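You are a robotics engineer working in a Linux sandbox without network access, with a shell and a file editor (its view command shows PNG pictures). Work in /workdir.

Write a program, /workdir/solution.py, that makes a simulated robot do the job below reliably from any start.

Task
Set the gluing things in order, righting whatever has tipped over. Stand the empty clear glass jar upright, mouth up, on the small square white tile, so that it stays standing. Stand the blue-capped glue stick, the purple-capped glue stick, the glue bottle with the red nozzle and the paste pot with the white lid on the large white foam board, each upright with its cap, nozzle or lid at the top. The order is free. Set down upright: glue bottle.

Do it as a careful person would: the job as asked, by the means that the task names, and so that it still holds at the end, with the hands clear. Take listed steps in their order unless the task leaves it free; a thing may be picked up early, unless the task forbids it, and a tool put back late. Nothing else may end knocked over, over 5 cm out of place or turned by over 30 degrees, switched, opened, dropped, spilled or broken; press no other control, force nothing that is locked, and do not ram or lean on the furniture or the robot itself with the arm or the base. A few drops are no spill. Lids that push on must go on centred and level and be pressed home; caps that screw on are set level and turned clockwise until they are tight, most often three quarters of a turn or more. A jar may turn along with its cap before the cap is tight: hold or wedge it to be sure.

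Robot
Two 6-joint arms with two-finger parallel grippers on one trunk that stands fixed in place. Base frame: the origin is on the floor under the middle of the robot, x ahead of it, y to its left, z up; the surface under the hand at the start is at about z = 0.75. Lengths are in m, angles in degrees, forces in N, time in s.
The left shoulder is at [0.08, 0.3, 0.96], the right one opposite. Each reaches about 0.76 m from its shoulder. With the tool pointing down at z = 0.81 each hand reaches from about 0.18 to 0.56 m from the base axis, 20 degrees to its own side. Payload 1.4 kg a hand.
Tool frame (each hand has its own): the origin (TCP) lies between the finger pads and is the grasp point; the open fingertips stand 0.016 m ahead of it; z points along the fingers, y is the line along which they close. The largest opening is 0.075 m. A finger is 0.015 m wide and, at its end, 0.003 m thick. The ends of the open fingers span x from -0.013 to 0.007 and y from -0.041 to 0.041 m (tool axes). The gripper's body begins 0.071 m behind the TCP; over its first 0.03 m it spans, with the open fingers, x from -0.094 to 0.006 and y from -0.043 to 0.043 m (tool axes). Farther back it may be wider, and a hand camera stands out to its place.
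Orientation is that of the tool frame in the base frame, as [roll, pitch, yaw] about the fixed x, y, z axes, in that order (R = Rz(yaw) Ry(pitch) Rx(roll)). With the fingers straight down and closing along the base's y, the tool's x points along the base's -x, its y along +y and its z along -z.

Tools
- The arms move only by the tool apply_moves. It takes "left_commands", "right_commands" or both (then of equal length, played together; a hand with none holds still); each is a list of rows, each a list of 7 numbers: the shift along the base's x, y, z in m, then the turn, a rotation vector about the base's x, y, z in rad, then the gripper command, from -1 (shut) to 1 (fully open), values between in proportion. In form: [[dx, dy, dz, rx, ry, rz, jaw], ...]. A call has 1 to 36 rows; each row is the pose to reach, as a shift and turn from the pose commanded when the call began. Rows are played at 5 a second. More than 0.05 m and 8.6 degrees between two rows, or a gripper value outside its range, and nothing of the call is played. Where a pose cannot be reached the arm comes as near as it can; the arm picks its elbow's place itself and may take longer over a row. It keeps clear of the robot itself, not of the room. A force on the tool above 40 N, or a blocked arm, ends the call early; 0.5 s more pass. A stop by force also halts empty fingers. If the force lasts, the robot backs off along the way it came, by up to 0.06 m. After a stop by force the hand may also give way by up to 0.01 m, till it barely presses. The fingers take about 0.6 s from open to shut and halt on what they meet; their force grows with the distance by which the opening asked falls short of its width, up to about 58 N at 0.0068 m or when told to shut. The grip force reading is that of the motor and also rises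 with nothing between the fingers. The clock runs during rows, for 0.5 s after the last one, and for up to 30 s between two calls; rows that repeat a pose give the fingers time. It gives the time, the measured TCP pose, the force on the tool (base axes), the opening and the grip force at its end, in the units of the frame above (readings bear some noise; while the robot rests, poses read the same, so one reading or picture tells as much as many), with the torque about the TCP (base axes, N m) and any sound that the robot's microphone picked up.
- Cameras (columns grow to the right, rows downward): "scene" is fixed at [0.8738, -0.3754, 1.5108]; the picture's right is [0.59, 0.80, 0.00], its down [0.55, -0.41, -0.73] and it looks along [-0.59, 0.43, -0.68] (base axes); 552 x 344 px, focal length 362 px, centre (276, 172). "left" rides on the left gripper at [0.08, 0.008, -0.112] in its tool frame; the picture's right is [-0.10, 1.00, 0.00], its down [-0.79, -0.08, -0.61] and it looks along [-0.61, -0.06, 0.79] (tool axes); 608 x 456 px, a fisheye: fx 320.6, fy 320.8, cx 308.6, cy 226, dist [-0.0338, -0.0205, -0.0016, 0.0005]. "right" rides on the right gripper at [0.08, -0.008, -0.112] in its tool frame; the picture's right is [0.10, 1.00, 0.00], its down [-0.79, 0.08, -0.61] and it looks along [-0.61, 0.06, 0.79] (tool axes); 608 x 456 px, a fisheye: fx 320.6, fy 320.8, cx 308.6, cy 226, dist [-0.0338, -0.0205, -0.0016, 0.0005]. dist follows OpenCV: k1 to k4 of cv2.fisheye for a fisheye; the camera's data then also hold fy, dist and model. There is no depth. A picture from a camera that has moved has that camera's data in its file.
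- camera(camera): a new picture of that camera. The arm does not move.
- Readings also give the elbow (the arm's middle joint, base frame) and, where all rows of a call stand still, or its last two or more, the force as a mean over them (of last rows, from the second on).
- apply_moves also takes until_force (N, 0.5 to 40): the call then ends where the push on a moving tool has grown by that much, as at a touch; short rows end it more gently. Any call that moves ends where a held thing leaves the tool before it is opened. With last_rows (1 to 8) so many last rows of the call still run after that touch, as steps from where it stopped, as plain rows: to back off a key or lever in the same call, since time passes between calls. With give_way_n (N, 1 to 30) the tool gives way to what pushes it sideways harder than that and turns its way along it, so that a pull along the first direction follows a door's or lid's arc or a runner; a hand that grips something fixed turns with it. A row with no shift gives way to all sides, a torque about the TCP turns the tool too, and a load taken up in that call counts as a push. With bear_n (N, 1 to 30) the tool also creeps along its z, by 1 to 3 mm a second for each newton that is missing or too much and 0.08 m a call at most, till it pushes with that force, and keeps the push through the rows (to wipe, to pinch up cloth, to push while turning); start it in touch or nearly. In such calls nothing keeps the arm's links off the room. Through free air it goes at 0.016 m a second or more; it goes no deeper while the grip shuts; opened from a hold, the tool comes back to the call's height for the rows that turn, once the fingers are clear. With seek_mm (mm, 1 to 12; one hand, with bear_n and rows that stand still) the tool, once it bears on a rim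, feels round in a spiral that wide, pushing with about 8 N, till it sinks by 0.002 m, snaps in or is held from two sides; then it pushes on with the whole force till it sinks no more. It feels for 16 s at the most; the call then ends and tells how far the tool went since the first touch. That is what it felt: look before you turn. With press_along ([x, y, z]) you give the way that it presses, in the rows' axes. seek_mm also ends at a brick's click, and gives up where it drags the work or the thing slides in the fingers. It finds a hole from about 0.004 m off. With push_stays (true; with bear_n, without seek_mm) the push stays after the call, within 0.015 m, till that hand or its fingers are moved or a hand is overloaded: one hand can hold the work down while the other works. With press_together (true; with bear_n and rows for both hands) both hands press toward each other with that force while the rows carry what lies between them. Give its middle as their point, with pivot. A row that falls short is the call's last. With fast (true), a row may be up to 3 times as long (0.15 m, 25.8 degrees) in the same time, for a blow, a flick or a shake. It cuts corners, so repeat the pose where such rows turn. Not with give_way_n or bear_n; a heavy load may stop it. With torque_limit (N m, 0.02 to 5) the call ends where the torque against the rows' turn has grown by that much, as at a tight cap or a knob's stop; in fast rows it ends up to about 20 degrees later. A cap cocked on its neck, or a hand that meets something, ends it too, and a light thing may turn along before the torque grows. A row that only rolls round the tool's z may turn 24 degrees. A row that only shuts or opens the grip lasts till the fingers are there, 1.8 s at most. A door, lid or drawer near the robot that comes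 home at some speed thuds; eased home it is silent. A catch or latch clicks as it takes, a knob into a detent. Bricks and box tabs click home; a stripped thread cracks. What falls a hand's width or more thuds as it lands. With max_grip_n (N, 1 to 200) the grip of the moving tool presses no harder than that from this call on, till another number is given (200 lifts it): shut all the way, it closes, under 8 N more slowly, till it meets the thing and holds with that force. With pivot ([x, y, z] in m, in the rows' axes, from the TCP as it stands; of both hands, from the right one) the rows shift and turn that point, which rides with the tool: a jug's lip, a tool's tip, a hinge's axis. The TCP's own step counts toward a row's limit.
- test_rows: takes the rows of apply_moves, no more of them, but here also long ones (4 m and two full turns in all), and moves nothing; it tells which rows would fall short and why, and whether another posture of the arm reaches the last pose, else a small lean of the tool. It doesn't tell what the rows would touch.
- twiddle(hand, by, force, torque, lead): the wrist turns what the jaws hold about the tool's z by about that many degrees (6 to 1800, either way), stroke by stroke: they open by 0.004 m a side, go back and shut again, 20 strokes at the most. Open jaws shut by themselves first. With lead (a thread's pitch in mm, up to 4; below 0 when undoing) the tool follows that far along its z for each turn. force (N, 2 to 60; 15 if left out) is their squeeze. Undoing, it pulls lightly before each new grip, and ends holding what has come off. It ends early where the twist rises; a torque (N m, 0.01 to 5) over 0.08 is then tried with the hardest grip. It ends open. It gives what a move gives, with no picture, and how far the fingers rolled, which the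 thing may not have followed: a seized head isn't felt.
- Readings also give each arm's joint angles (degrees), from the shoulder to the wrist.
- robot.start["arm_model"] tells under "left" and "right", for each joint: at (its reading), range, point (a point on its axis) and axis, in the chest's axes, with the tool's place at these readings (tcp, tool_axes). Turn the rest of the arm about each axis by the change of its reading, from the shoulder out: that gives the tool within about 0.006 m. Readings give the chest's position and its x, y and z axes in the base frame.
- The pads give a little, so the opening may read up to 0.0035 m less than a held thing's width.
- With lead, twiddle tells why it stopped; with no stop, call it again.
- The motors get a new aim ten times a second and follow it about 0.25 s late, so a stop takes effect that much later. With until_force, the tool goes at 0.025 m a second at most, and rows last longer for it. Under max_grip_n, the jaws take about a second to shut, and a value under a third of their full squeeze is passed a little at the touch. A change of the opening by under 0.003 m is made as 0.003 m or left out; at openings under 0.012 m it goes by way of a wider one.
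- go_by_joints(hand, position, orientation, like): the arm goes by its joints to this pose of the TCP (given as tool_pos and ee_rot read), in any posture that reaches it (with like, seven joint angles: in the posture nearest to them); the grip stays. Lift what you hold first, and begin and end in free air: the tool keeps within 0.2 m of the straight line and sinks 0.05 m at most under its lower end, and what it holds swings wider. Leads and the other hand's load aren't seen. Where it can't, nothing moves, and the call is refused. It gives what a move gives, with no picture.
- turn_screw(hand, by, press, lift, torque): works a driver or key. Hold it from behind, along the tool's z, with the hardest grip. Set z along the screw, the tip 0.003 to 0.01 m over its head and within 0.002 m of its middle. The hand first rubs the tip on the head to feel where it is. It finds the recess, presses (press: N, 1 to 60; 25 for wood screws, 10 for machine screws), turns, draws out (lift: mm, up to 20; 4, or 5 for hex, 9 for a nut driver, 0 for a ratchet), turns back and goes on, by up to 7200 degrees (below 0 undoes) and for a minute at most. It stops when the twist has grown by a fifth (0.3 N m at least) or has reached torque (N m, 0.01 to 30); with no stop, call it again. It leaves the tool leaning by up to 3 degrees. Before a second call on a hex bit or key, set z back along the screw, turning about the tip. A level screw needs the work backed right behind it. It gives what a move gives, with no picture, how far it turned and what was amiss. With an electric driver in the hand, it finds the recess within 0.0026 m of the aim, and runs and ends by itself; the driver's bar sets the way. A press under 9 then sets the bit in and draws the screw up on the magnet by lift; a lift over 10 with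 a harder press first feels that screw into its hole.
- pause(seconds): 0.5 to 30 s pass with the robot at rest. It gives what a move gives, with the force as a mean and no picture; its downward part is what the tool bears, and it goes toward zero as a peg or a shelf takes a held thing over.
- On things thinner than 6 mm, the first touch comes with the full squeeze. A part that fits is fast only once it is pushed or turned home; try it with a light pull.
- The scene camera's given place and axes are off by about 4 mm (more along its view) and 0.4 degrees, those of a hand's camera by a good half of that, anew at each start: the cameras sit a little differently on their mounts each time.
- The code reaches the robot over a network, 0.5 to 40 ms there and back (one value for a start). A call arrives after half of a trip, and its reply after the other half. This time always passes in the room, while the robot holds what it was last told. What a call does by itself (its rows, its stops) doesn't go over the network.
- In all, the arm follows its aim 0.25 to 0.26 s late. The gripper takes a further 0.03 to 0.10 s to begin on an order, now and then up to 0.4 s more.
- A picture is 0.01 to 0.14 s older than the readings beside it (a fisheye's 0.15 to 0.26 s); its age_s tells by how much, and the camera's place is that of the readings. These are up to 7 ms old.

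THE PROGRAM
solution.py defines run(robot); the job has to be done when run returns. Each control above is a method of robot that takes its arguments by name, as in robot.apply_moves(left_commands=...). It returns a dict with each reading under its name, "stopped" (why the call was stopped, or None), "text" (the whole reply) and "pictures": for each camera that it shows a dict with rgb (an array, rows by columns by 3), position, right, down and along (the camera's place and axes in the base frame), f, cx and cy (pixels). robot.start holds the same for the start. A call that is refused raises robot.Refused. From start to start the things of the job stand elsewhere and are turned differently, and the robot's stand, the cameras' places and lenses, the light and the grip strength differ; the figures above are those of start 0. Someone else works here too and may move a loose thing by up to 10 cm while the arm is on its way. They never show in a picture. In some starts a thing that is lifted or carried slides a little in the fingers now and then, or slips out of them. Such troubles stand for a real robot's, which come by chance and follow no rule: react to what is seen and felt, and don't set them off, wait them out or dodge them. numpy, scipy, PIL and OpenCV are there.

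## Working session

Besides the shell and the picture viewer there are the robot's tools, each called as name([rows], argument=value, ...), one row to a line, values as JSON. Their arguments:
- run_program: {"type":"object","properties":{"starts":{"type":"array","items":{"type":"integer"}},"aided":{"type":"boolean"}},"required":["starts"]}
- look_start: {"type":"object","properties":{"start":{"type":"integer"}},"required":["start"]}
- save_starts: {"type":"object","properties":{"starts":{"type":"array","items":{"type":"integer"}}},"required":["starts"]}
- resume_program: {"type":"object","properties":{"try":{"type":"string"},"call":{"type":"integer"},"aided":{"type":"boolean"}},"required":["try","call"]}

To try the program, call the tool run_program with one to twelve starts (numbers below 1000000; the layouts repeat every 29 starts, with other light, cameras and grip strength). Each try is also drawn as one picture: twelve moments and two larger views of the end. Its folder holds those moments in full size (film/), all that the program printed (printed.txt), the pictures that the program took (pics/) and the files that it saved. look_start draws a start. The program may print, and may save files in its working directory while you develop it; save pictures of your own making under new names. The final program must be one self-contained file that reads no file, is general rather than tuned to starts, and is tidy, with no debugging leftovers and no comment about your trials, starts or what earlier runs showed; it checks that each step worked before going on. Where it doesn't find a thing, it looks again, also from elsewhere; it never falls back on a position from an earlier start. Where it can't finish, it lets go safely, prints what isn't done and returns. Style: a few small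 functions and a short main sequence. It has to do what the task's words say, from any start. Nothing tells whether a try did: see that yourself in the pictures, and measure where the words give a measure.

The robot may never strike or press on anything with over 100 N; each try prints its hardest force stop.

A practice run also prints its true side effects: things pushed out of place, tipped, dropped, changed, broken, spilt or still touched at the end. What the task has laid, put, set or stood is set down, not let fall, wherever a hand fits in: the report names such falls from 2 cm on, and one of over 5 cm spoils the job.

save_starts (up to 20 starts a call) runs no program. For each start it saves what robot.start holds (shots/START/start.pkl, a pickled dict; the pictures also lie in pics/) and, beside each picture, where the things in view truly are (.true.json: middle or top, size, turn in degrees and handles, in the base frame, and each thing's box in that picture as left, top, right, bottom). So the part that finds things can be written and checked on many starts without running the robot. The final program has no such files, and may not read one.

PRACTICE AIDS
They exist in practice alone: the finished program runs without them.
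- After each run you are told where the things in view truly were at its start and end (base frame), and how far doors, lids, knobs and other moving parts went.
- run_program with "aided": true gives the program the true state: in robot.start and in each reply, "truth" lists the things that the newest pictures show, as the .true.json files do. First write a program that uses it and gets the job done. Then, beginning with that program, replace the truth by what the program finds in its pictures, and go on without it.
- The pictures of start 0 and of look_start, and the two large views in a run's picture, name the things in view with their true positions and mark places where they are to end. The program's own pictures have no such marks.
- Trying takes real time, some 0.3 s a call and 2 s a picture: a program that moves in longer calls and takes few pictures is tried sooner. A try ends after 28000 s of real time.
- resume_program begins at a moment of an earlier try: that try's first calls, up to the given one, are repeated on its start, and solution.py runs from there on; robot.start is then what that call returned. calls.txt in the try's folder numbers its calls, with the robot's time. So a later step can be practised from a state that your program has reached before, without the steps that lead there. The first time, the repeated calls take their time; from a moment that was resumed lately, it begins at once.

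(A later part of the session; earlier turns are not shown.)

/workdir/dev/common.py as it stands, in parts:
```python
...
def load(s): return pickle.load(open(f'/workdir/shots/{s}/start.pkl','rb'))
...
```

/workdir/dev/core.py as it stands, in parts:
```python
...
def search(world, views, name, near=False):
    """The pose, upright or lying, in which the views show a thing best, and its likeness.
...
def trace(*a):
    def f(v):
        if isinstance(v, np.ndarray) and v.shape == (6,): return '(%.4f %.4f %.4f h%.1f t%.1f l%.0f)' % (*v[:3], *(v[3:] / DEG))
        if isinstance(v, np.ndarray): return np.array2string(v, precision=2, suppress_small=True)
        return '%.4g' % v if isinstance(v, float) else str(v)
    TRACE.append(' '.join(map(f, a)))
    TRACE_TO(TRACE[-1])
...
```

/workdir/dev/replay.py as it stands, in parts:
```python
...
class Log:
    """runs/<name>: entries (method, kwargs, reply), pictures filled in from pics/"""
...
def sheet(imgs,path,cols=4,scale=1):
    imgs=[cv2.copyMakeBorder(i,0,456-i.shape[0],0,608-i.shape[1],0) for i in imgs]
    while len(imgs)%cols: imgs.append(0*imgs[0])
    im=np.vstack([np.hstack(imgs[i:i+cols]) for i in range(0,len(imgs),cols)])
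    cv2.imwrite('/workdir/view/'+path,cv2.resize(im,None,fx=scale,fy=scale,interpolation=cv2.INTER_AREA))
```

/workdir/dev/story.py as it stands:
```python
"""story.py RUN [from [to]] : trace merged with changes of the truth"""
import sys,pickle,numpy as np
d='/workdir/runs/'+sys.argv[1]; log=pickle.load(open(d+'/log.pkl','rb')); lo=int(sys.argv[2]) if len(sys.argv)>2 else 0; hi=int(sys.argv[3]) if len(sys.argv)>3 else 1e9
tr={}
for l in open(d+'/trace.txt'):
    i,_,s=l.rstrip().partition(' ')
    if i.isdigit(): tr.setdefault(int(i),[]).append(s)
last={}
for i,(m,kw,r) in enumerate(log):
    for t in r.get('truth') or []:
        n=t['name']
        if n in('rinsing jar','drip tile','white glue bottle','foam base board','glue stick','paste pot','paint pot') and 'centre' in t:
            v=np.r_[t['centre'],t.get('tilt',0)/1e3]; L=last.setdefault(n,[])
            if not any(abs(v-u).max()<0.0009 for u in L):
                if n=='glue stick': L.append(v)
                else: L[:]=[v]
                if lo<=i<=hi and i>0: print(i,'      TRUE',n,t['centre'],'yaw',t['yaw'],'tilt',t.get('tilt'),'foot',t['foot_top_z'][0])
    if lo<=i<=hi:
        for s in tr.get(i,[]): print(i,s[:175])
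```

run_program(starts=[1,3,4,6], aided=true)

```text
start 1: the program ran to its end; ended at 732 s after 347 calls; force stops 0; side effects: none; picture: runs/011_start1/film.png
truly, at the start (base frame, m): rinsing jar middle [0.591, 0.31, 0.782], turned -89.0 degrees; drip tile middle [0.415, 0.205, 0.753], turned 69.0 degrees; white glue bottle middle [0.558, 0.082, 0.837], turned 168.0 degrees; foam base board top [0.43, -0.111, 0.755], turned -90.0 degrees; glue stick middle [0.58, -0.151, 0.791], turned -90.0 degrees; glue stick middle [0.6, -0.061, 0.791], turned -90.0 degrees; paste pot middle [0.44, 0.089, 0.775], turned -90.0 degrees; foam base board middle [0.43, -0.111, 0.752], turned -90.0 degrees; glue stick cap middle [0.58, -0.151, 0.822], turned -90.0 degrees; blue glue stick knob middle [0.58, -0.151, 0.756], turned to -0.0 degrees (shut 0.0, open 720.0); paper swim ring middle [0.63, -0.335, 0.75], its own corners [[0.619, -0.324, 0.75], [0.619, -0.346, 0.75], [0.641, -0.346, 0.75], [0.641, -0.324, 0.75]], 100% lying open; paper swim ring middle [0.635, -0.265, 0.75], its own corners [[0.624, -0.254, 0.75], [0.624, -0.276, 0.75], [0.646, -0.276, 0.75], [0.646, -0.254, 0.75]], 100% lying open; paint pot lid middle [0.48, 0.309, 0.797], turned -90.0 degrees; paint pot middle [0.48, 0.309, 0.775], turned -90.0 degrees; glue stick cap middle [0.6, -0.061, 0.822], turned -90.0 degrees; wooden parasol stand middle [0.7, -0.295, 0.763], turned -90.0 degrees
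truly, at the end (base frame, m): rinsing jar middle [0.417, 0.206, 0.8], turned -150.0 degrees; drip tile middle [0.415, 0.205, 0.753], turned 69.0 degrees; white glue bottle middle [0.431, -0.039, 0.842], turned 85.0 degrees; foam base board top [0.43, -0.111, 0.755], turned -90.0 degrees; glue stick middle [0.47, -0.188, 0.796], turned -134.0 degrees; glue stick middle [0.473, -0.073, 0.796], turned -119.0 degrees; paste pot middle [0.399, -0.122, 0.78], turned -90.0 degrees; paint pot lid middle [0.48, 0.309, 0.797], turned -90.0 degrees; paint pot middle [0.48, 0.309, 0.775], turned -90.0 degrees
truly, parts that move: blue glue stick knob turns from 0 (shut) to 720 (open) degrees: -0 at the start, -0 to -0 on the way, -0 at the end; purple glue stick knob turns from 0 (shut) to 720 (open) degrees: -0 at the start, -0 to -0 on the way, -0 at the end; black binder clip jaw turns from 0 (shut) to 38 (open) degrees: -0 at the start, -0 to -0 on the way, -0 at the end; black binder clip upper wire turns from 0 (shut) to 160 (open) degrees: -0 at the start, -0 to -0 on the way, -0 at the end; black binder clip lower wire turns from 0 (shut) to 160 (open) degrees: -0 at the start, -0 to -0 on the way, -0 at the end
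All things stand in their places.

start 3: the program ran to its end; ended at 603 s after 285 calls; force stops 0; side effects: none; picture: runs/011_start3/film.png
truly, at the start (base frame, m): rinsing jar middle [0.541, 0.182, 0.782], turned -89.0 degrees; drip tile middle [0.448, 0.09, 0.753], turned 137.0 degrees; white glue bottle middle [0.473, -0.069, 0.837], turned -81.0 degrees; foam base board top [0.38, -0.239, 0.755], turned -90.0 degrees; glue stick middle [0.53, -0.279, 0.791], turned -90.0 degrees; glue stick middle [0.55, -0.189, 0.791], turned -90.0 degrees; paste pot middle [0.39, -0.039, 0.775], turned -90.0 degrees; glue stick cap middle [0.53, -0.279, 0.822], turned -90.0 degrees; foam base board middle [0.38, -0.239, 0.752], turned -90.0 degrees; paint pot lid middle [0.43, 0.181, 0.797], turned -90.0 degrees; paint pot middle [0.43, 0.181, 0.775], turned -90.0 degrees; blue glue stick knob middle [0.53, -0.279, 0.756], turned to -0.0 degrees (shut 0.0, open 720.0); glue stick cap middle [0.55, -0.189, 0.822], turned -90.0 degrees; paper swim ring middle [0.58, -0.335, 0.75], its own corners [[0.569, -0.324, 0.75], [0.569, -0.346, 0.75], [0.591, -0.346, 0.75], [0.591, -0.324, 0.75]], 100% lying open; paper swim ring middle [0.585, -0.265, 0.75], its own corners [[0.574, -0.254, 0.75], [0.574, -0.276, 0.75], [0.596, -0.276, 0.75], [0.596, -0.254, 0.75]], 100% lying open; paste pot lid middle [0.39, -0.039, 0.797], turned -90.0 degrees
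truly, at the end (base frame, m): rinsing jar middle [0.45, 0.093, 0.8], turned -34.0 degrees; drip tile middle [0.448, 0.09, 0.753], turned 137.0 degrees; white glue bottle middle [0.381, -0.169, 0.842], turned -45.0 degrees; foam base board top [0.381, -0.239, 0.755], turned -90.0 degrees; glue stick middle [0.418, -0.312, 0.796], turned -90.0 degrees; glue stick middle [0.417, -0.245, 0.796], turned -90.0 degrees; paste pot middle [0.351, -0.258, 0.78], turned -90.0 degrees; glue stick cap middle [0.418, -0.312, 0.827], turned -90.0 degrees; paste pot lid middle [0.351, -0.258, 0.802], turned -90.0 degrees; blue glue stick knob middle [0.418, -0.312, 0.761], turned to 0.1 degrees (shut 0.0, open 720.0); glue stick cap middle [0.417, -0.245, 0.827], turned -90.0 degrees; purple glue stick knob middle [0.417, -0.245, 0.761], turned to 0.0 degrees (shut 0.0, open 720.0); foam base board middle [0.381, -0.239, 0.752], turned -90.0 degrees; paper swim ring middle [0.58, -0.335, 0.75], its own corners [[0.569, -0.324, 0.75], [0.569, -0.346, 0.75], [0.591, -0.346, 0.75], [0.591, -0.324, 0.75]], 100% lying open
truly, parts that move: blue glue stick knob turns from 0 (shut) to 720 (open) degrees: -0 at the start, -0 to 0.1 on the way, 0.1 at the end; hot glue rod slides from 0 (shut) to 45 (open) mm: 0 at the start, 0 to 0 on the way, 0 at the end; purple glue stick knob turns from 0 (shut) to 720 (open) degrees: -0 at the start, -0 to -0 on the way, 0 at the end; black binder clip jaw turns from 0 (shut) to 38 (open) degrees: -0 at the start, -0 to -0 on the way, -0 at the end; black binder clip upper wire turns from 0 (shut) to 160 (open) degrees: -0 at the start, -0 to -0 on the way, -0 at the end; black binder clip lower wire turns from 0 (shut) to 160 (open) degrees: -0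 at the start, -0 to -0 on the way, -0 at the end
All things stand in their places.

start 4: the program ran to its end; ended at 573 s after 278 calls; force stops 0; side effects: none; picture: runs/011_start4/film.png
truly, at the start (base frame, m): rinsing jar middle [0.591, 0.248, 0.782], turned -89.0 degrees; drip tile middle [0.367, 0.232, 0.753], turned 143.0 degrees; white glue bottle middle [0.555, -0.013, 0.837], turned -108.0 degrees; foam base board top [0.43, -0.173, 0.755], turned -90.0 degrees; glue stick middle [0.58, -0.213, 0.791], turned -90.0 degrees; glue stick middle [0.6, -0.123, 0.791], turned -90.0 degrees; paste pot middle [0.44, 0.027, 0.775], turned -90.0 degrees; paint pot lid middle [0.48, 0.247, 0.797], turned -90.0 degrees; paint pot middle [0.48, 0.247, 0.775], turned -90.0 degrees; foam base board middle [0.43, -0.173, 0.752], turned -90.0 degrees; glue stick cap middle [0.58, -0.213, 0.822], turned -90.0 degrees; blue glue stick knob middle [0.58, -0.213, 0.756], turned to -0.0 degrees (shut 0.0, open 720.0); paper swim ring middle [0.635, -0.315, 0.75], its own corners [[0.624, -0.304, 0.75], [0.624, -0.326, 0.75], [0.646, -0.326, 0.75], [0.646, -0.304, 0.75]], 100% lying open; glue stick cap middle [0.6, -0.123, 0.822], turned -90.0 degrees; paper swim ring middle [0.63, -0.385, 0.75], its own corners [[0.619, -0.374, 0.75], [0.619, -0.396, 0.75], [0.641, -0.396, 0.75], [0.641, -0.374, 0.75]], 100% lying open; paste pot lid middle [0.44, 0.027, 0.797], turned -90.0 degrees
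truly, at the end (base frame, m): rinsing jar middle [0.37, 0.235, 0.8], turned -157.0 degrees; drip tile middle [0.367, 0.232, 0.753], turned 143.0 degrees; white glue bottle middle [0.433, -0.108, 0.842], turned -164.0 degrees; foam base board top [0.431, -0.173, 0.755], turned -90.0 degrees; glue stick middle [0.47, -0.246, 0.796], turned -90.0 degrees; glue stick middle [0.469, -0.18, 0.796], turned -179.0 degrees; paste pot middle [0.395, -0.186, 0.78], turned -90.0 degrees; glue stick cap middle [0.47, -0.246, 0.827], turned -90.0 degrees; paint pot lid middle [0.48, 0.247, 0.797], turned -90.0 degrees; paste pot lid middle [0.395, -0.186, 0.802], turned -90.0 degrees; paint pot middle [0.48, 0.247, 0.775], turned -90.0 degrees; blue glue stick knob middle [0.47, -0.246, 0.761], turned to -0.0 degrees (shut 0.0, open 720.0)
truly, parts that move: blue glue stick knob turns from 0 (shut) to 720 (open) degrees: -0 at the start, -0 to -0 on the way, -0 at the end; purple glue stick knob turns from 0 (shut) to 720 (open) degrees: -0 at the start, -0 to 0.1 on the way, 0.1 at the end; black binder clip jaw turns from 0 (shut) to 38 (open) degrees: -0 at the start, -0 to -0 on the way, -0 at the end; black binder clip upper wire turns from 0 (shut) to 160 (open) degrees: -0 at the start, -0 to -0 on the way, -0 at the end; black binder clip lower wire turns from 0 (shut) to 160 (open) degrees: -0 at the start, -0 to -0 on the way, -0 at the end
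All things stand in their places.

start 6: the program ran to its end; ended at 677 s after 313 calls; force stops 0; side effects: none; picture: runs/011_start6/film.png
truly, at the start (base frame, m): rinsing jar middle [0.541, 0.225, 0.782], turned -89.0 degrees; drip tile middle [0.336, 0.221, 0.753], turned 89.0 degrees; white glue bottle middle [0.466, 0.008, 0.837], turned -53.0 degrees; foam base board top [0.38, -0.196, 0.755], turned -90.0 degrees; glue stick middle [0.53, -0.236, 0.791], turned -90.0 degrees; glue stick middle [0.55, -0.146, 0.791], turned -90.0 degrees; paste pot middle [0.39, 0.004, 0.775], turned -90.0 degrees; paint pot lid middle [0.43, 0.224, 0.797], turned -90.0 degrees; paint pot middle [0.43, 0.224, 0.775], turned -90.0 degrees; glue stick cap middle [0.53, -0.236, 0.822], turned -90.0 degrees; foam base board middle [0.38, -0.196, 0.752], turned -90.0 degrees; blue glue stick knob middle [0.53, -0.236, 0.756], turned to -0.0 degrees (shut 0.0, open 720.0); glue stick cap middle [0.55, -0.146, 0.822], turned -90.0 degrees; paper swim ring middle [0.58, -0.285, 0.75], its own corners [[0.569, -0.274, 0.75], [0.569, -0.296, 0.75], [0.591, -0.296, 0.75], [0.591, -0.274, 0.75]], 100% lying open; paper swim ring middle [0.585, -0.215, 0.75], its own corners [[0.574, -0.204, 0.75], [0.574, -0.226, 0.75], [0.596, -0.226, 0.75], [0.596, -0.204, 0.75]], 100% lying open; wooden parasol stand middle [0.65, -0.245, 0.763], turned -90.0 degrees
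truly, at the end (base frame, m): rinsing jar middle [0.339, 0.216, 0.8], turned -164.0 degrees; drip tile middle [0.336, 0.221, 0.753], turned 89.0 degrees; white glue bottle middle [0.384, -0.126, 0.842], turned -52.0 degrees; foam base board top [0.381, -0.196, 0.755], turned -90.0 degrees; glue stick middle [0.417, -0.271, 0.796], turned -90.0 degrees; glue stick middle [0.419, -0.195, 0.796], turned -90.0 degrees; paste pot middle [0.345, -0.21, 0.78], turned -89.0 degrees; glue stick cap middle [0.417, -0.271, 0.827], turned -90.0 degrees; blue glue stick knob middle [0.417, -0.271, 0.761], turned to 0.1 degrees (shut 0.0, open 720.0); paste pot lid middle [0.345, -0.21, 0.802], turned -89.0 degrees; paint pot lid middle [0.43, 0.224, 0.797], turned -90.0 degrees; glue stick cap middle [0.419, -0.195, 0.827], turned -90.0 degrees; paint pot middle [0.43, 0.224, 0.775], turned -90.0 degrees
truly, parts that move: blue glue stick knob turns from 0 (shut) to 720 (open) degrees: -0 at the start, -0 to 0.1 on the way, 0.1 at the end; hot glue rod slides from 0 (shut) to 45 (open) mm: 0 at the start, 0 to 0 on the way, 0 at the end; purple glue stick knob turns from 0 (shut) to 720 (open) degrees: -0 at the start, -0 to -0 on the way, 0 at the end; black binder clip jaw turns from 0 (shut) to 38 (open) degrees: -0 at the start, -0 to -0 on the way, -0 at the end; black binder clip upper wire turns from 0 (shut) to 160 (open) degrees: -0 at the start, -0 to -0 on the way, -0 at the end; black binder clip lower wire turns from 0 (shut) to 160 (open) degrees: -0 at the start, -0 to -0 on the way, -0 at the end
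Looking again, since the bottle is not where it was expected.
All things stand in their places.
```

```bash
cd /workdir/dev && cat > rep.py <<'EOF'
"""rep.py 011 : compact report of runs"""
import sys,glob,re,pickle,numpy as np
for d in sorted(sum([glob.glob('/workdir/runs/%s*'%a) for a in sys.argv[1:]],[])):
    T=[l.rstrip().split(' ',1) for l in open(d+'/trace.txt')]; T=[(int(a[0]),a[1]) for a in T if a[0].isdigit() and len(a)>1]
    P=lambda s:[np.array([float(x.lstrip('htl')) for x in g.split()]) for g in re.findall(r'\((.*?)\)',s)]
    out=[];low=[];held=[];st=[]
    for i,s in T:
        w=s.split(); nm=re.match(r'\w+ ([a-z ]+?) ?(\(|True|False|left|right|\d|$)',s); nm=nm[1].split()[0][:4] if nm else ''
        if w[0]=='plan': p=P(s); out.append('%d:%s/%s%.0f'%(i,nm,'L' if ' left ' in s else 'R',float(re.search(r'(left|right) (\S+)',s)[2])))
        if w[0] in('TROUBLE','STOP'): out.append('[%d %s]'%(i,s[:70]))
        if w[0]=='sight' and float(w[-1])<0.42: low.append('%d:%s %.2f'%(i,nm,float(w[-1])))
        if w[0]=='search':
            sc=np.array(re.search(r'\[(.*?)(\]|$)',s)[1].split(),float); near='True' in s; k=int(re.search(r'(True|False) (\d+)',s)[2])
            if sc.max()<0.55 or (near and k): low.append('%d:S%s%s %.2f'%(i,nm,'*' if near and k else '',sc.max()))
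        if w[0]=='mouth' and abs(float(w[1]))<0.6: low.append('%d:mouth %s'%(i,w[1]))
        if w[0]=='held':
            a,b=P(s); e=np.linalg.norm(a[:3]-b[:3])*1e3; t=b[4]-a[4]
            if e>5 or abs(t)>6: held.append('%d:%s %.0fmm %.0fdeg'%(i,nm,e,t))
        if w[0]=='settle': st.append(float(w[1]))
    print(d[14:],' '.join(out)); low and print('   low',', '.join(low)); held and print('   held',', '.join(held))
    st=np.array(st); print('   settles %d, over tol %d, max %.1f'%((st<1.5).sum(),(st>=1.5).sum(),st.max())) if len(st) else 0
EOF
python rep.py 011
```

```text
011_start1 46:blue/R2 78:purp/R4 115:past/R4 150:bott/R2 179:jar/L12 215:jar/L4 283:jar/L2
   low 46:mouth 0.311, 57:blue 0.41, 85:purp 0.28, 183:Sjar 0.39, 187:jar 0.38, 347:Sjar 0.44
   held 204:jar 5mm -3deg, 229:jar 11mm -1deg, 297:jar 5mm 4deg
   settles 26, over tol 38, max 6.7
011_start3 46:blue/R2 83:purp/R2 114:past/L4 144:bott/R1 174:jar/L12 213:jar/R4
   low 187:jar 0.41, 247:jar 0.40
   held 238:jar 3mm 7deg
   settles 23, over tol 35, max 5.3
011_start4 45:blue/R2 76:purp/R4 108:past/L4 139:bott/L2 177:jar/L12 213:jar/L5
   low 76:blue 0.41, 191:jar 0.34
   held 238:jar 10mm -1deg
   settles 23, over tol 37, max 3.5
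011_start6 46:blue/R2 79:purp/R2 114:past/L4 148:bott/R1 [165 TROUBLE the bottle is not where it was expected] 187:jar/L12 224:jar/L5 253:bott/R1
   low 163:bott 0.23, 231:jar 0.38, 234:jar 0.41
   held 243:jar 6mm -1deg, 271:bott 9mm -5deg, 275:bott 6mm -3deg
   settles 25, over tol 39, max 4.5
```

```bash
cd /workdir/dev && python story.py 011_start1 213 300 | grep -v -e settle -e lower -e search | cut -c1-130 | head -40; grep "search" ../runs/011_start1/trace.txt | grep -e ^283 -e ^183 | cut -c1-150 | grep -e jar -e tile;  python story.py 011_start6 148 166 | grep -v -e settle -e lower | cut -c1-150
```

```text
215 sight jar (0.4404 0.3814 0.7830 h105.0 t90.0 l0) (0.4391 0.3804 0.7815 h104.9 t90.0 l0) 0.4956
215 plan jar left 4.341 (0.4263 0.4287 0.7830 h104.9 t215.0 l0) (0.3998 0.2098 0.8060 h-60.0 t125.0 l0)
218 sight jar (0.4391 0.3804 0.7830 h104.9 t90.0 l0) (0.4332 0.3835 0.7813 h104.1 t90.0 l0) 0.512
221 sight jar (0.4332 0.3835 0.7830 h104.1 t90.0 l0) (0.4336 0.3827 0.7799 h103.9 t90.0 l0) 0.5123
224 sight jar (0.4336 0.3827 0.7830 h103.9 t90.0 l0) (0.4345 0.3836 0.7751 h105.2 t90.0 l0) 0.5313
226       TRUE rinsing jar [0.446, 0.414, 0.782] yaw 15.0 tilt 91 foot 0.749
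226 grip jar 0.0656
227       TRUE rinsing jar [0.445, 0.413, 0.786] yaw 15.0 tilt 90 foot 0.753
229 held jar (0.4344 0.3838 0.7964 h105.6 t90.2 l1) (0.4352 0.3788 0.7865 h105.6 t89.4 l1) [0.23]
230       TRUE rinsing jar [0.407, 0.386, 0.785] yaw -7.0 tilt 87 foot 0.75
231       TRUE rinsing jar [0.389, 0.317, 0.8] yaw -65.0 tilt 56 foot 0.748
232       TRUE rinsing jar [0.413, 0.224, 0.815] yaw -125.0 tilt 26 foot 0.76
233       TRUE rinsing jar [0.424, 0.181, 0.83] yaw -150.0 tilt 13 foot 0.78
234       TRUE rinsing jar [0.422, 0.181, 0.829] yaw -149.0 tilt 13 foot 0.778
235       TRUE rinsing jar [0.423, 0.181, 0.831] yaw -149.0 tilt 13 foot 0.781
236       TRUE rinsing jar [0.422, 0.181, 0.831] yaw -149.0 tilt 13 foot 0.781
237 held jar (0.4007 0.2097 0.7863 h-59.9 t-0.2 l-0) (0.3988 0.2072 0.7832 h-59.9 t5.0 l-0) [0.16]
237 sight tile (0.3998 0.2098 0.7500 h-20.4 t0.0 l0) (0.4055 0.2117 0.7514 h-19.8 t0.0 l-0) 0.9045
238       TRUE rinsing jar [0.423, 0.181, 0.811] yaw -150.0 tilt 14 foot 0.76
239       TRUE rinsing jar [0.43, 0.182, 0.81] yaw -150.0 tilt 13 foot 0.76
240       TRUE rinsing jar [0.429, 0.181, 0.808] yaw -150.0 tilt 13 foot 0.757
241       TRUE rinsing jar [0.428, 0.181, 0.806] yaw -150.0 tilt 13 foot 0.755
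242       TRUE rinsing jar [0.428, 0.18, 0.805] yaw -150.0 tilt 12 foot 0.755
244       TRUE rinsing jar [0.421, 0.19, 0.8] yaw -150.0 tilt 0 foot 0.756
247 sight jar (0.3998 0.2098 0.7560 h-60.0 t0.0 l0) (0.4160 0.1911 0.7565 h-60.0 t-0.0 l-0) 0.5562
283 plan jar left 1.56 (0.4099 0.1945 0.8110 h-45.0 t160.0 l0) (0.4023 0.2093 0.8110 h-45.0 t160.0 l0)
286 sight jar (0.4099 0.1945 0.7560 h-45.0 t0.0 l0) (0.4108 0.1919 0.7568 h-45.0 t0.0 l0) 0.693
289 sight jar (0.4108 0.1919 0.7560 h-45.0 t0.0 l0) (0.4104 0.1924 0.7575 h-45.0 t0.0 l0) 0.5671
293 sight jar (0.4104 0.1924 0.7560 h-45.0 t0.0 l0) (0.4107 0.1926 0.7564 h-45.0 t0.0 l0) 0.769
294       TRUE rinsing jar [0.422, 0.19, 0.8] yaw -149.0 tilt 0 foot 0.756
294 grip jar 0.0643
295       TRUE rinsing jar [0.419, 0.191, 0.821] yaw -149.0 tilt 1 foot 0.776
297 held jar (0.4083 0.1944 0.7795 h-44.9 t0.9 l-0) (0.4092 0.1942 0.7744 h-44.9 t4.5 l-0) [0.84]
298       TRUE rinsing jar [0.414, 0.205, 0.828] yaw -150.0 tilt 0 foot 0.784
299       TRUE rinsing jar [0.411, 0.206, 0.828] yaw -150.0 tilt 0 foot 0.784
183 search jar True 0 (0.5234 0.3182 0.7830 h1.9 t90.0 l0) [ 0.39  0.01  0.04  0.16  0.18  0.08  0.38  0.13 -0.06]
283 search tile True 0 (0.4023 0.2093 0.7500 h-20.8 t-0.0 l0) [1.04 0.89 0.89 0.31 0.27]
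283 search jar True 0 (0.4099 0.1945 0.7560 h-98.0 t-0.0 l-0) [0.7  0.51 0.09 0.1  0.13 0.15 0.16 0.18 0.07]
148 sight paste pot (0.3417 -0.2017 0.7550 h-15.0 t0.0 l0) (0.3474 -0.2114 0.7565 h-15.0 t-0.0 l-0) 0.6054
148 plan bottle right 1.428 (0.4622 0.0134 0.9000 h39.0 t150.0 l0) (0.3759 -0.1214 0.9050 h30.0 t150.0 l0)
154 search bottle True 0 (0.4630 0.0151 0.7500 h40.5 t-0.0 l-0) [0.74 0.55 0.59 0.16 0.21 0.4  0.3  0.37 0.33]
154 sight bottle (0.4622 0.0134 0.7500 h39.0 t-0.0 l0) (0.4624 0.0146 0.7505 h39.0 t-0.0 l0) 0.5968
157 sight bottle (0.4624 0.0146 0.7500 h39.0 t-0.0 l0) (0.4628 0.0149 0.7502 h39.0 t-0.0 l0) 0.6244
163 sight bottle (0.4628 0.0149 0.7500 h39.0 t-0.0 l0) (0.4624 0.0143 0.7506 h39.0 t-0.0 l0) 0.2332
165 TROUBLE the bottle is not where it was expected
```

```bash
cd /workdir/dev && cat > calls.py <<'EOF'
import sys,pickle,numpy as np
np.set_printoptions(precision=1,suppress=True,linewidth=220)
log=pickle.load(open('/workdir/runs/%s/log.pkl'%sys.argv[1],'rb'))
for i in range(int(sys.argv[2]),int(sys.argv[3])+1):
    m,kw,r=log[i]
    if m!='apply_moves': continue
    s='left' if 'left_commands' in kw else 'right'; rows=np.array(kw[s+'_commands'])
    print(i,len(rows),'cmd',rows[-1,:3]*1e3,'at',np.array(r[s+'_tool_pos'])*1e3,'q',np.array(r[s+'_joint angles'])[[0,1,3,4,5,6]],'F',np.array(r[s+'_wrist_force']),'%.4f'%r[s+'_opening'],r['stopped'] or '')
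print(log[int(sys.argv[4])][2]['text'][:600]) if len(sys.argv)>4 else 0
EOF
python calls.py 011_start1 216 236 227; python - <<'EOF'
import pickle
s=pickle.load(open('/workdir/shots/1/start.pkl','rb')); print([(j['at'],j['range']) for j in s['arm_model']['left']['joints']] if 'joints' in s['arm_model']['left'] else s['arm_model']['left'])
EOF
```

```text
216 21 cmd [-28.   76.4 -16.8] at [431.5 473.2 848.8] q [-41.4  48.3  77.5  64.8  60.4  60.7] F [-6.4 -6.2  1.5] 0.0750 
219 8 cmd [ -0.9 -22.7 -37.6] at [430.  455.4 813.8] q [-39.8  50.3  83.1  57.6  59.7  60.8] F [-0.5  0.8  2.2] 0.0750 
222 8 cmd [  5.7 -23.8 -32.5] at [436.4 431.7 780.7] q [-36.7  52.1  88.4  48.7  59.1  64.2] F [0.6 1.6 2.4] 0.0750 
225 3 cmd [-0.2  3.4 -2.3] at [437.  432.9 778.3] q [-37.   52.2  89.   47.6  58.7  65. ] F [-0.2  0.9  1.3] 0.0750 
226 5 cmd [0. 0. 0.] at [437.3 432.4 778.5] q [-37.   52.2  89.2  47.2  58.3  65.4] F [2.9 3.5 2.1] 0.0656 
227 6 cmd [ 2.4  1.8 34.8] at [435.5 431.9 798.9] q [-37.1  49.5  89.   50.8  58.3  65.5] F [ 4.3  3.1 -4.2] 0.0653 
230 28 cmd [-35.1 -41.8   5.3] at [403.1 392.2 809.3] q [-28.1  39.   97.6  50.2  73.9  54. ] F [ 3.7  2.3 -2.3] 0.0607 
231 28 cmd [-23.2 -80.3  17.4] at [375.8 310.1 827.2] q [ -2.3  13.4 126.1  24.   95.   22.8] F [ 6.   1.1 -3.3] 0.0605 
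232 28 cmd [ 16.7 -72.3  12.6] at [390.4 239.  839.5] q [  2.4   2.5 148.1 -13.1  67.6 -23.9] F [-1.2 -2.  -1.4] 0.0605 
233 28 cmd [ 15.4 -35.5   9.4] at [405.9 205.1 847.4] q [ -0.4  10.1 142.9 -13.9  44.3 -43.8] F [-3.2 -1.   0.6] 0.0605 
234 3 cmd [-3.4 -2.1  1.1] at [404.7 203.4 846.8] q [  0.    9.9 143.2 -13.9  44.7 -43.5] F [ 4.3  1.5 -3. ] 0.0605 
235 3 cmd [-0.8 -0.4  2.3] at [404.9 203.1 849.5] q [  0.    9.4 143.2 -13.8  44.7 -43.5] F [ 3.2  0.7 -3.5] 0.0605 
time: 418.5
left_tool_pos: [0.4355, 0.4319, 0.7989]
left_ee_rot: [-175.3, -32.6, -76.1]
left_wrist_force: [4.3, 3.1, -4.2]
left_ft_torque: [0.0, -0.01, -0.02]
left_opening: 0.0653
left_grip_force: 25.9
left_joint angles: [-37.1, 49.5, 0.0, 89.0, 50.8, 58.3, 65.5]
left_elbow: [0.2359, 0.4331, 1.1321]
right_tool_pos: [0.285, -0.5695, 1.0266]
right_ee_rot: [-176.1, 26.5, 153.9]
right_wrist_force: [-0.3, 1.2, 0.8]
right_ft_torque: [-0.04, 0.02, -0.05]
right_opening: 0.075
right_grip_force: 0.0
right_joint angles: [-50.8, 2.8, 0.0, 92.3, 58.9, 82.9, -22.2]
right_elbow: [0.0809, -0.3259, 1.2238]
lef
{'at': [-39.55, 28.44, 0.0, 90.83, 59.3, 90.28, -39.54], 'range': [[-148.0, 173.0], [-88.0, 118.0], [0.0, 0.0], [2.0, 175.0], [-88.0, 88.0], [2.0, 178.0], [-118.0, 118.0]], 'point': [[0.06, 0.3, -0.0409], [0.0754, 0.3127, 0.0], [0.0754, 0.3127, 0.0], [0.1724, 0.3928, 0.2321], [0.3598, 0.5475, 0.1647], [0.3917, 0.5739, 0.0917], [0.3618, 0.5494, 0.0555]], 'axis': [[0.0, 0.0, -1.0], [-0.6367, 0.7711, 0.0], [0.0, 0.0, 0.0], [-0.6367, 0.7711, 0.0], [-0.6367, 0.7711, 0.0], [0.7708, 0.6365, 0.0251], [-0.0162, -0.0197, 0.9997]], 'slides': [False, False, False, False, False, False, False], 'tcp': [0.3199, 0.552, -0.0762], 'tool_axes': [[-0.9999, 0.0, -0.0162], [-0.0003, 0.9998, 0.0197], [0.0162, 0.0197, -0.9997]]}
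```

```bash
cd /workdir/dev && cat > pics.py <<'EOF'
"""pics.py RUN i j k : sheet of the pictures taken at (or just before) these calls"""
from replay import *
L=Log(sys.argv[1]); im=[]
for i in map(int,sys.argv[2:]):
    k=max(j for j in L.files if j<=i); a=cv2.imread(L.files[k]); cv2.putText(a,str(k),(60,30),0,1,(0,255,255),2); im.append(a)
sheet(im,'c.png',min(len(im),3),0.9)
EOF
python pics.py 011_start1 224 229 237
```

```text
(no output)
```

View /workdir/view/c.png

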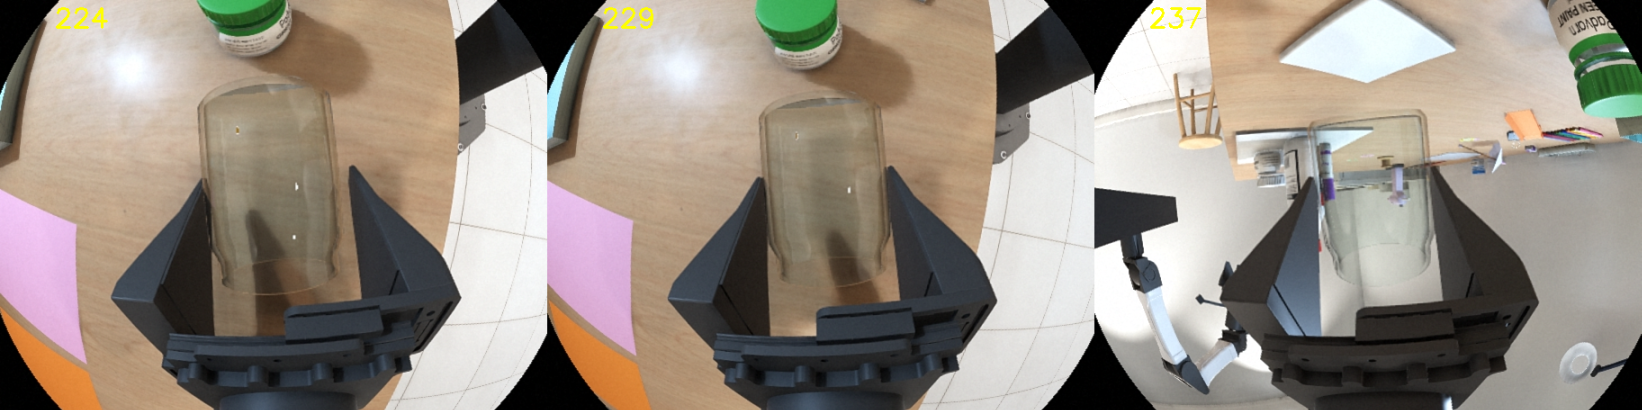

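```bash
cd /workdir/dev && cat > slides.py <<'EOF'
"""slides.py 011 : true in-hand motion per carry, in the (read) tool frame; lowest true foot while carried"""
import sys,glob,pickle,numpy as np
from scipy.spatial.transform import Rotation as Ro
np.set_printoptions(precision=0,suppress=True,linewidth=220)
N=('rinsing jar','white glue bottle','glue stick','paste pot')
def carries(log):
    cur=None
    for i,(m,kw,r) in enumerate(log):
        if m!='apply_moves': continue
        s='left' if 'left_commands' in kw else 'right'; jaw=kw[s+'_commands'][-1][6]
        if jaw>0:
            if cur: yield cur
            cur=None; continue
        p=np.array(r[s+'_tool_pos']); R=Ro.from_euler('xyz',r[s+'_ee_rot'],degrees=True).as_matrix()
        C=[t for t in r.get('truth') or [] if t['name'] in N and 'centre' in t and (not cur or t['name']==cur[0][1])]
        if not C: continue
        t=min(C,key=lambda t:np.linalg.norm(t['centre']-p)); cur=(cur or [])+[(i,t['name'],(t['centre']-p)@R*1e3,t.get('tilt',0),r[s+'_opening']*1e3,t['centre'],r['stopped'])]
if __name__=='__main__':
  for d in sorted(sum([glob.glob('/workdir/runs/%s*'%a) for a in sys.argv[1:]],[])):
    out=[]
    for c in carries(pickle.load(open(d+'/log.pkl','rb'))):
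        for a,b in zip(c,c[1:]):
            if np.linalg.norm(b[2]-a[2])>7 or abs(b[4]-a[4])>2: out.append('%d %s %s t%d>%d w%.0f>%.0f'%(b[0],b[1].split()[-1],b[2]-a[2],a[3],b[3],a[4],b[4]))
        if 5<c[-1][3]<85: out.append('%d %s RELEASED tilt %d'%(c[-1][0],c[-1][1].split()[-1],c[-1][3]))
    print(d[14:],'; '.join(out))
EOF
python slides.py 009 010 011
```

```text
009_start0 
009_start2 206 bottle [ 8.  8. -1.] t1>2 w29>29; 297 jar [-4.  6. -0.] t75>43 w65>65; 298 jar [ 9. -0.  1.] t43>12 w65>64
010_start0 144 pot [4. 2. 6.] t1>4 w50>50
010_start1 
010_start3 
010_start5 142 pot [6. 6. 4.] t1>3 w50>50
011_start1 164 bottle [-2. -5.  8.] t3>1 w29>29; 200 jar [-1.  5. -6.] t87>86 w66>66; 227 jar [-8.  1. 14.] t91>90 w66>65; 230 jar [-12.  -0.   3.] t90>87 w65>61; 231 jar [-4.  4.  5.] t87>56 w61>60; 232 jar [ 6. -1.  6.] t56>26 w60>60; 243 jar RELEASED tilt 12
011_start3 161 bottle [ 1.  8. -2.] t3>1 w29>29; 233 jar [19. -9.  4.] t65>24 w66>66; 234 jar [ 9.  8. -4.] t24>2 w66>66
011_start4 
011_start6 137 pot [18.  5. 22.] t1>0 w50>46
```

```bash
cd /workdir/dev && python story.py 011_start6 128 148 | grep -v -e settle -e search | cut -c1-130; python calls.py 011_start6 133 145 | cut -c1-150; python pics.py 011_start6 128 136 142
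```

```text
132 sight paste pot (0.3896 0.0042 0.7500 h-15.0 t-0.0 l0) (0.3906 0.0039 0.7494 h-15.0 t0.0 l0) 0.579
133 grip paste pot 0.0498
134       TRUE paste pot [0.388, 0.006, 0.796] yaw -90.0 tilt 1 foot 0.77
136 held paste pot (0.3886 0.0069 0.7717 h-14.6 t1.0 l1) (0.3887 0.0059 0.7713 h-14.6 t1.3 l1) [0.71]
137       TRUE paste pot [0.342, -0.2, 0.785] yaw -87.0 tilt 0 foot 0.759
138       TRUE paste pot [0.339, -0.203, 0.78] yaw -87.0 tilt 0 foot 0.755
139       TRUE paste pot [0.339, -0.204, 0.78] yaw -88.0 tilt 1 foot 0.755
141 held paste pot (0.3419 -0.2029 0.7847 h-15.1 t0.2 l-0) (0.3442 -0.2003 0.7849 h-15.1 t-0.8 l-0) [0.22]
141 sight board (0.3766 -0.1914 0.7500 h0.5 t0.0 l-0) (0.3792 -0.1941 0.7531 h0.8 t0.0 l-0) 0.977
142       TRUE paste pot [0.347, -0.216, 0.78] yaw -87.0 tilt 2 foot 0.754
143 lower [ 4.56 -8.59 29.58]
144       TRUE paste pot [0.345, -0.211, 0.78] yaw -87.0 tilt 1 foot 0.754
144 lower [ 2.23 -4.73 29.01]
145       TRUE paste pot [0.345, -0.211, 0.78] yaw -87.0 tilt 0 foot 0.755
146       TRUE paste pot [0.345, -0.21, 0.78] yaw -89.0 tilt 0 foot 0.755
148 sight paste pot (0.3417 -0.2017 0.7550 h-15.0 t0.0 l0) (0.3474 -0.2114 0.7565 h-15.0 t-0.0 l-0) 0.6054
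148 plan bottle right 1.428 (0.4622 0.0134 0.9000 h39.0 t150.0 l0) (0.3759 -0.1214 0.9050 h30.0 t150.0 l0)
133 5 cmd [0. 0. 0.] at [388.5  -1.6 781.2] q [ 47.1  32.8 119.2  -9.7 108.3  24. ] F [-2.5  1.9  0.4] 0.0498 
134 6 cmd [ 3.7 -4.  37.4] at [386.6  -0.1 802.9] q [ 47.1  29.3 117.7  -3.5 108.3  24.2] F [-0.4  0.7 -4.3] 0.0498 
137 22 cmd [ -54.6 -210.7    5.2] at [ 338.7 -209.   820.5] q [ 66.6  57.5  60.8  31.1 118.4  42.1] F [-2.6  6.5 -0.6] 0.0465 
138 3 cmd [-1.4 -1.4 -4.6] at [ 335.7 -211.5  816.1] q [ 66.9  58.5  59.7  31.7 118.4  42.1] F [-2.1  6.7 -0.8] 0.0465 
139 3 cmd [ 3.1  1.9 -0.2] at [ 337.9 -211.2  815.4] q [ 66.6  58.7  59.3  31.9 117.9  42.1] F [-4.4 10.9 -1.4] 0.0465 
142 6 cmd [  5.5  -3.2 -18.8] at [ 344.9 -221.9  815.6] q [ 66.6  60.2  57.4  29.8 118.6  41.9] F [-0.8  3.3  3.2] 0.0465 
143 2 cmd [-5.3  7.7  5. ] at [ 344.6 -221.8  816. ] q [ 66.6  60.   57.7  29.6 118.5  42. ] F [ 2.4 -7.   2. ] 0.0465 
144 2 cmd [-4.5  8.5 -3.4] at [ 342.3 -218.   815.2] q [ 66.6  60.   57.5  31.2 118.5  42.2] F [ 0.9 -2.6  1.9] 0.0465 
145 5 cmd [0. 0. 0.] at [ 336.  -205.4  807.2] q [ 66.5  60.   58.   34.3 118.   42.3] F [0.6 0.3 0.7] 0.0750 
```

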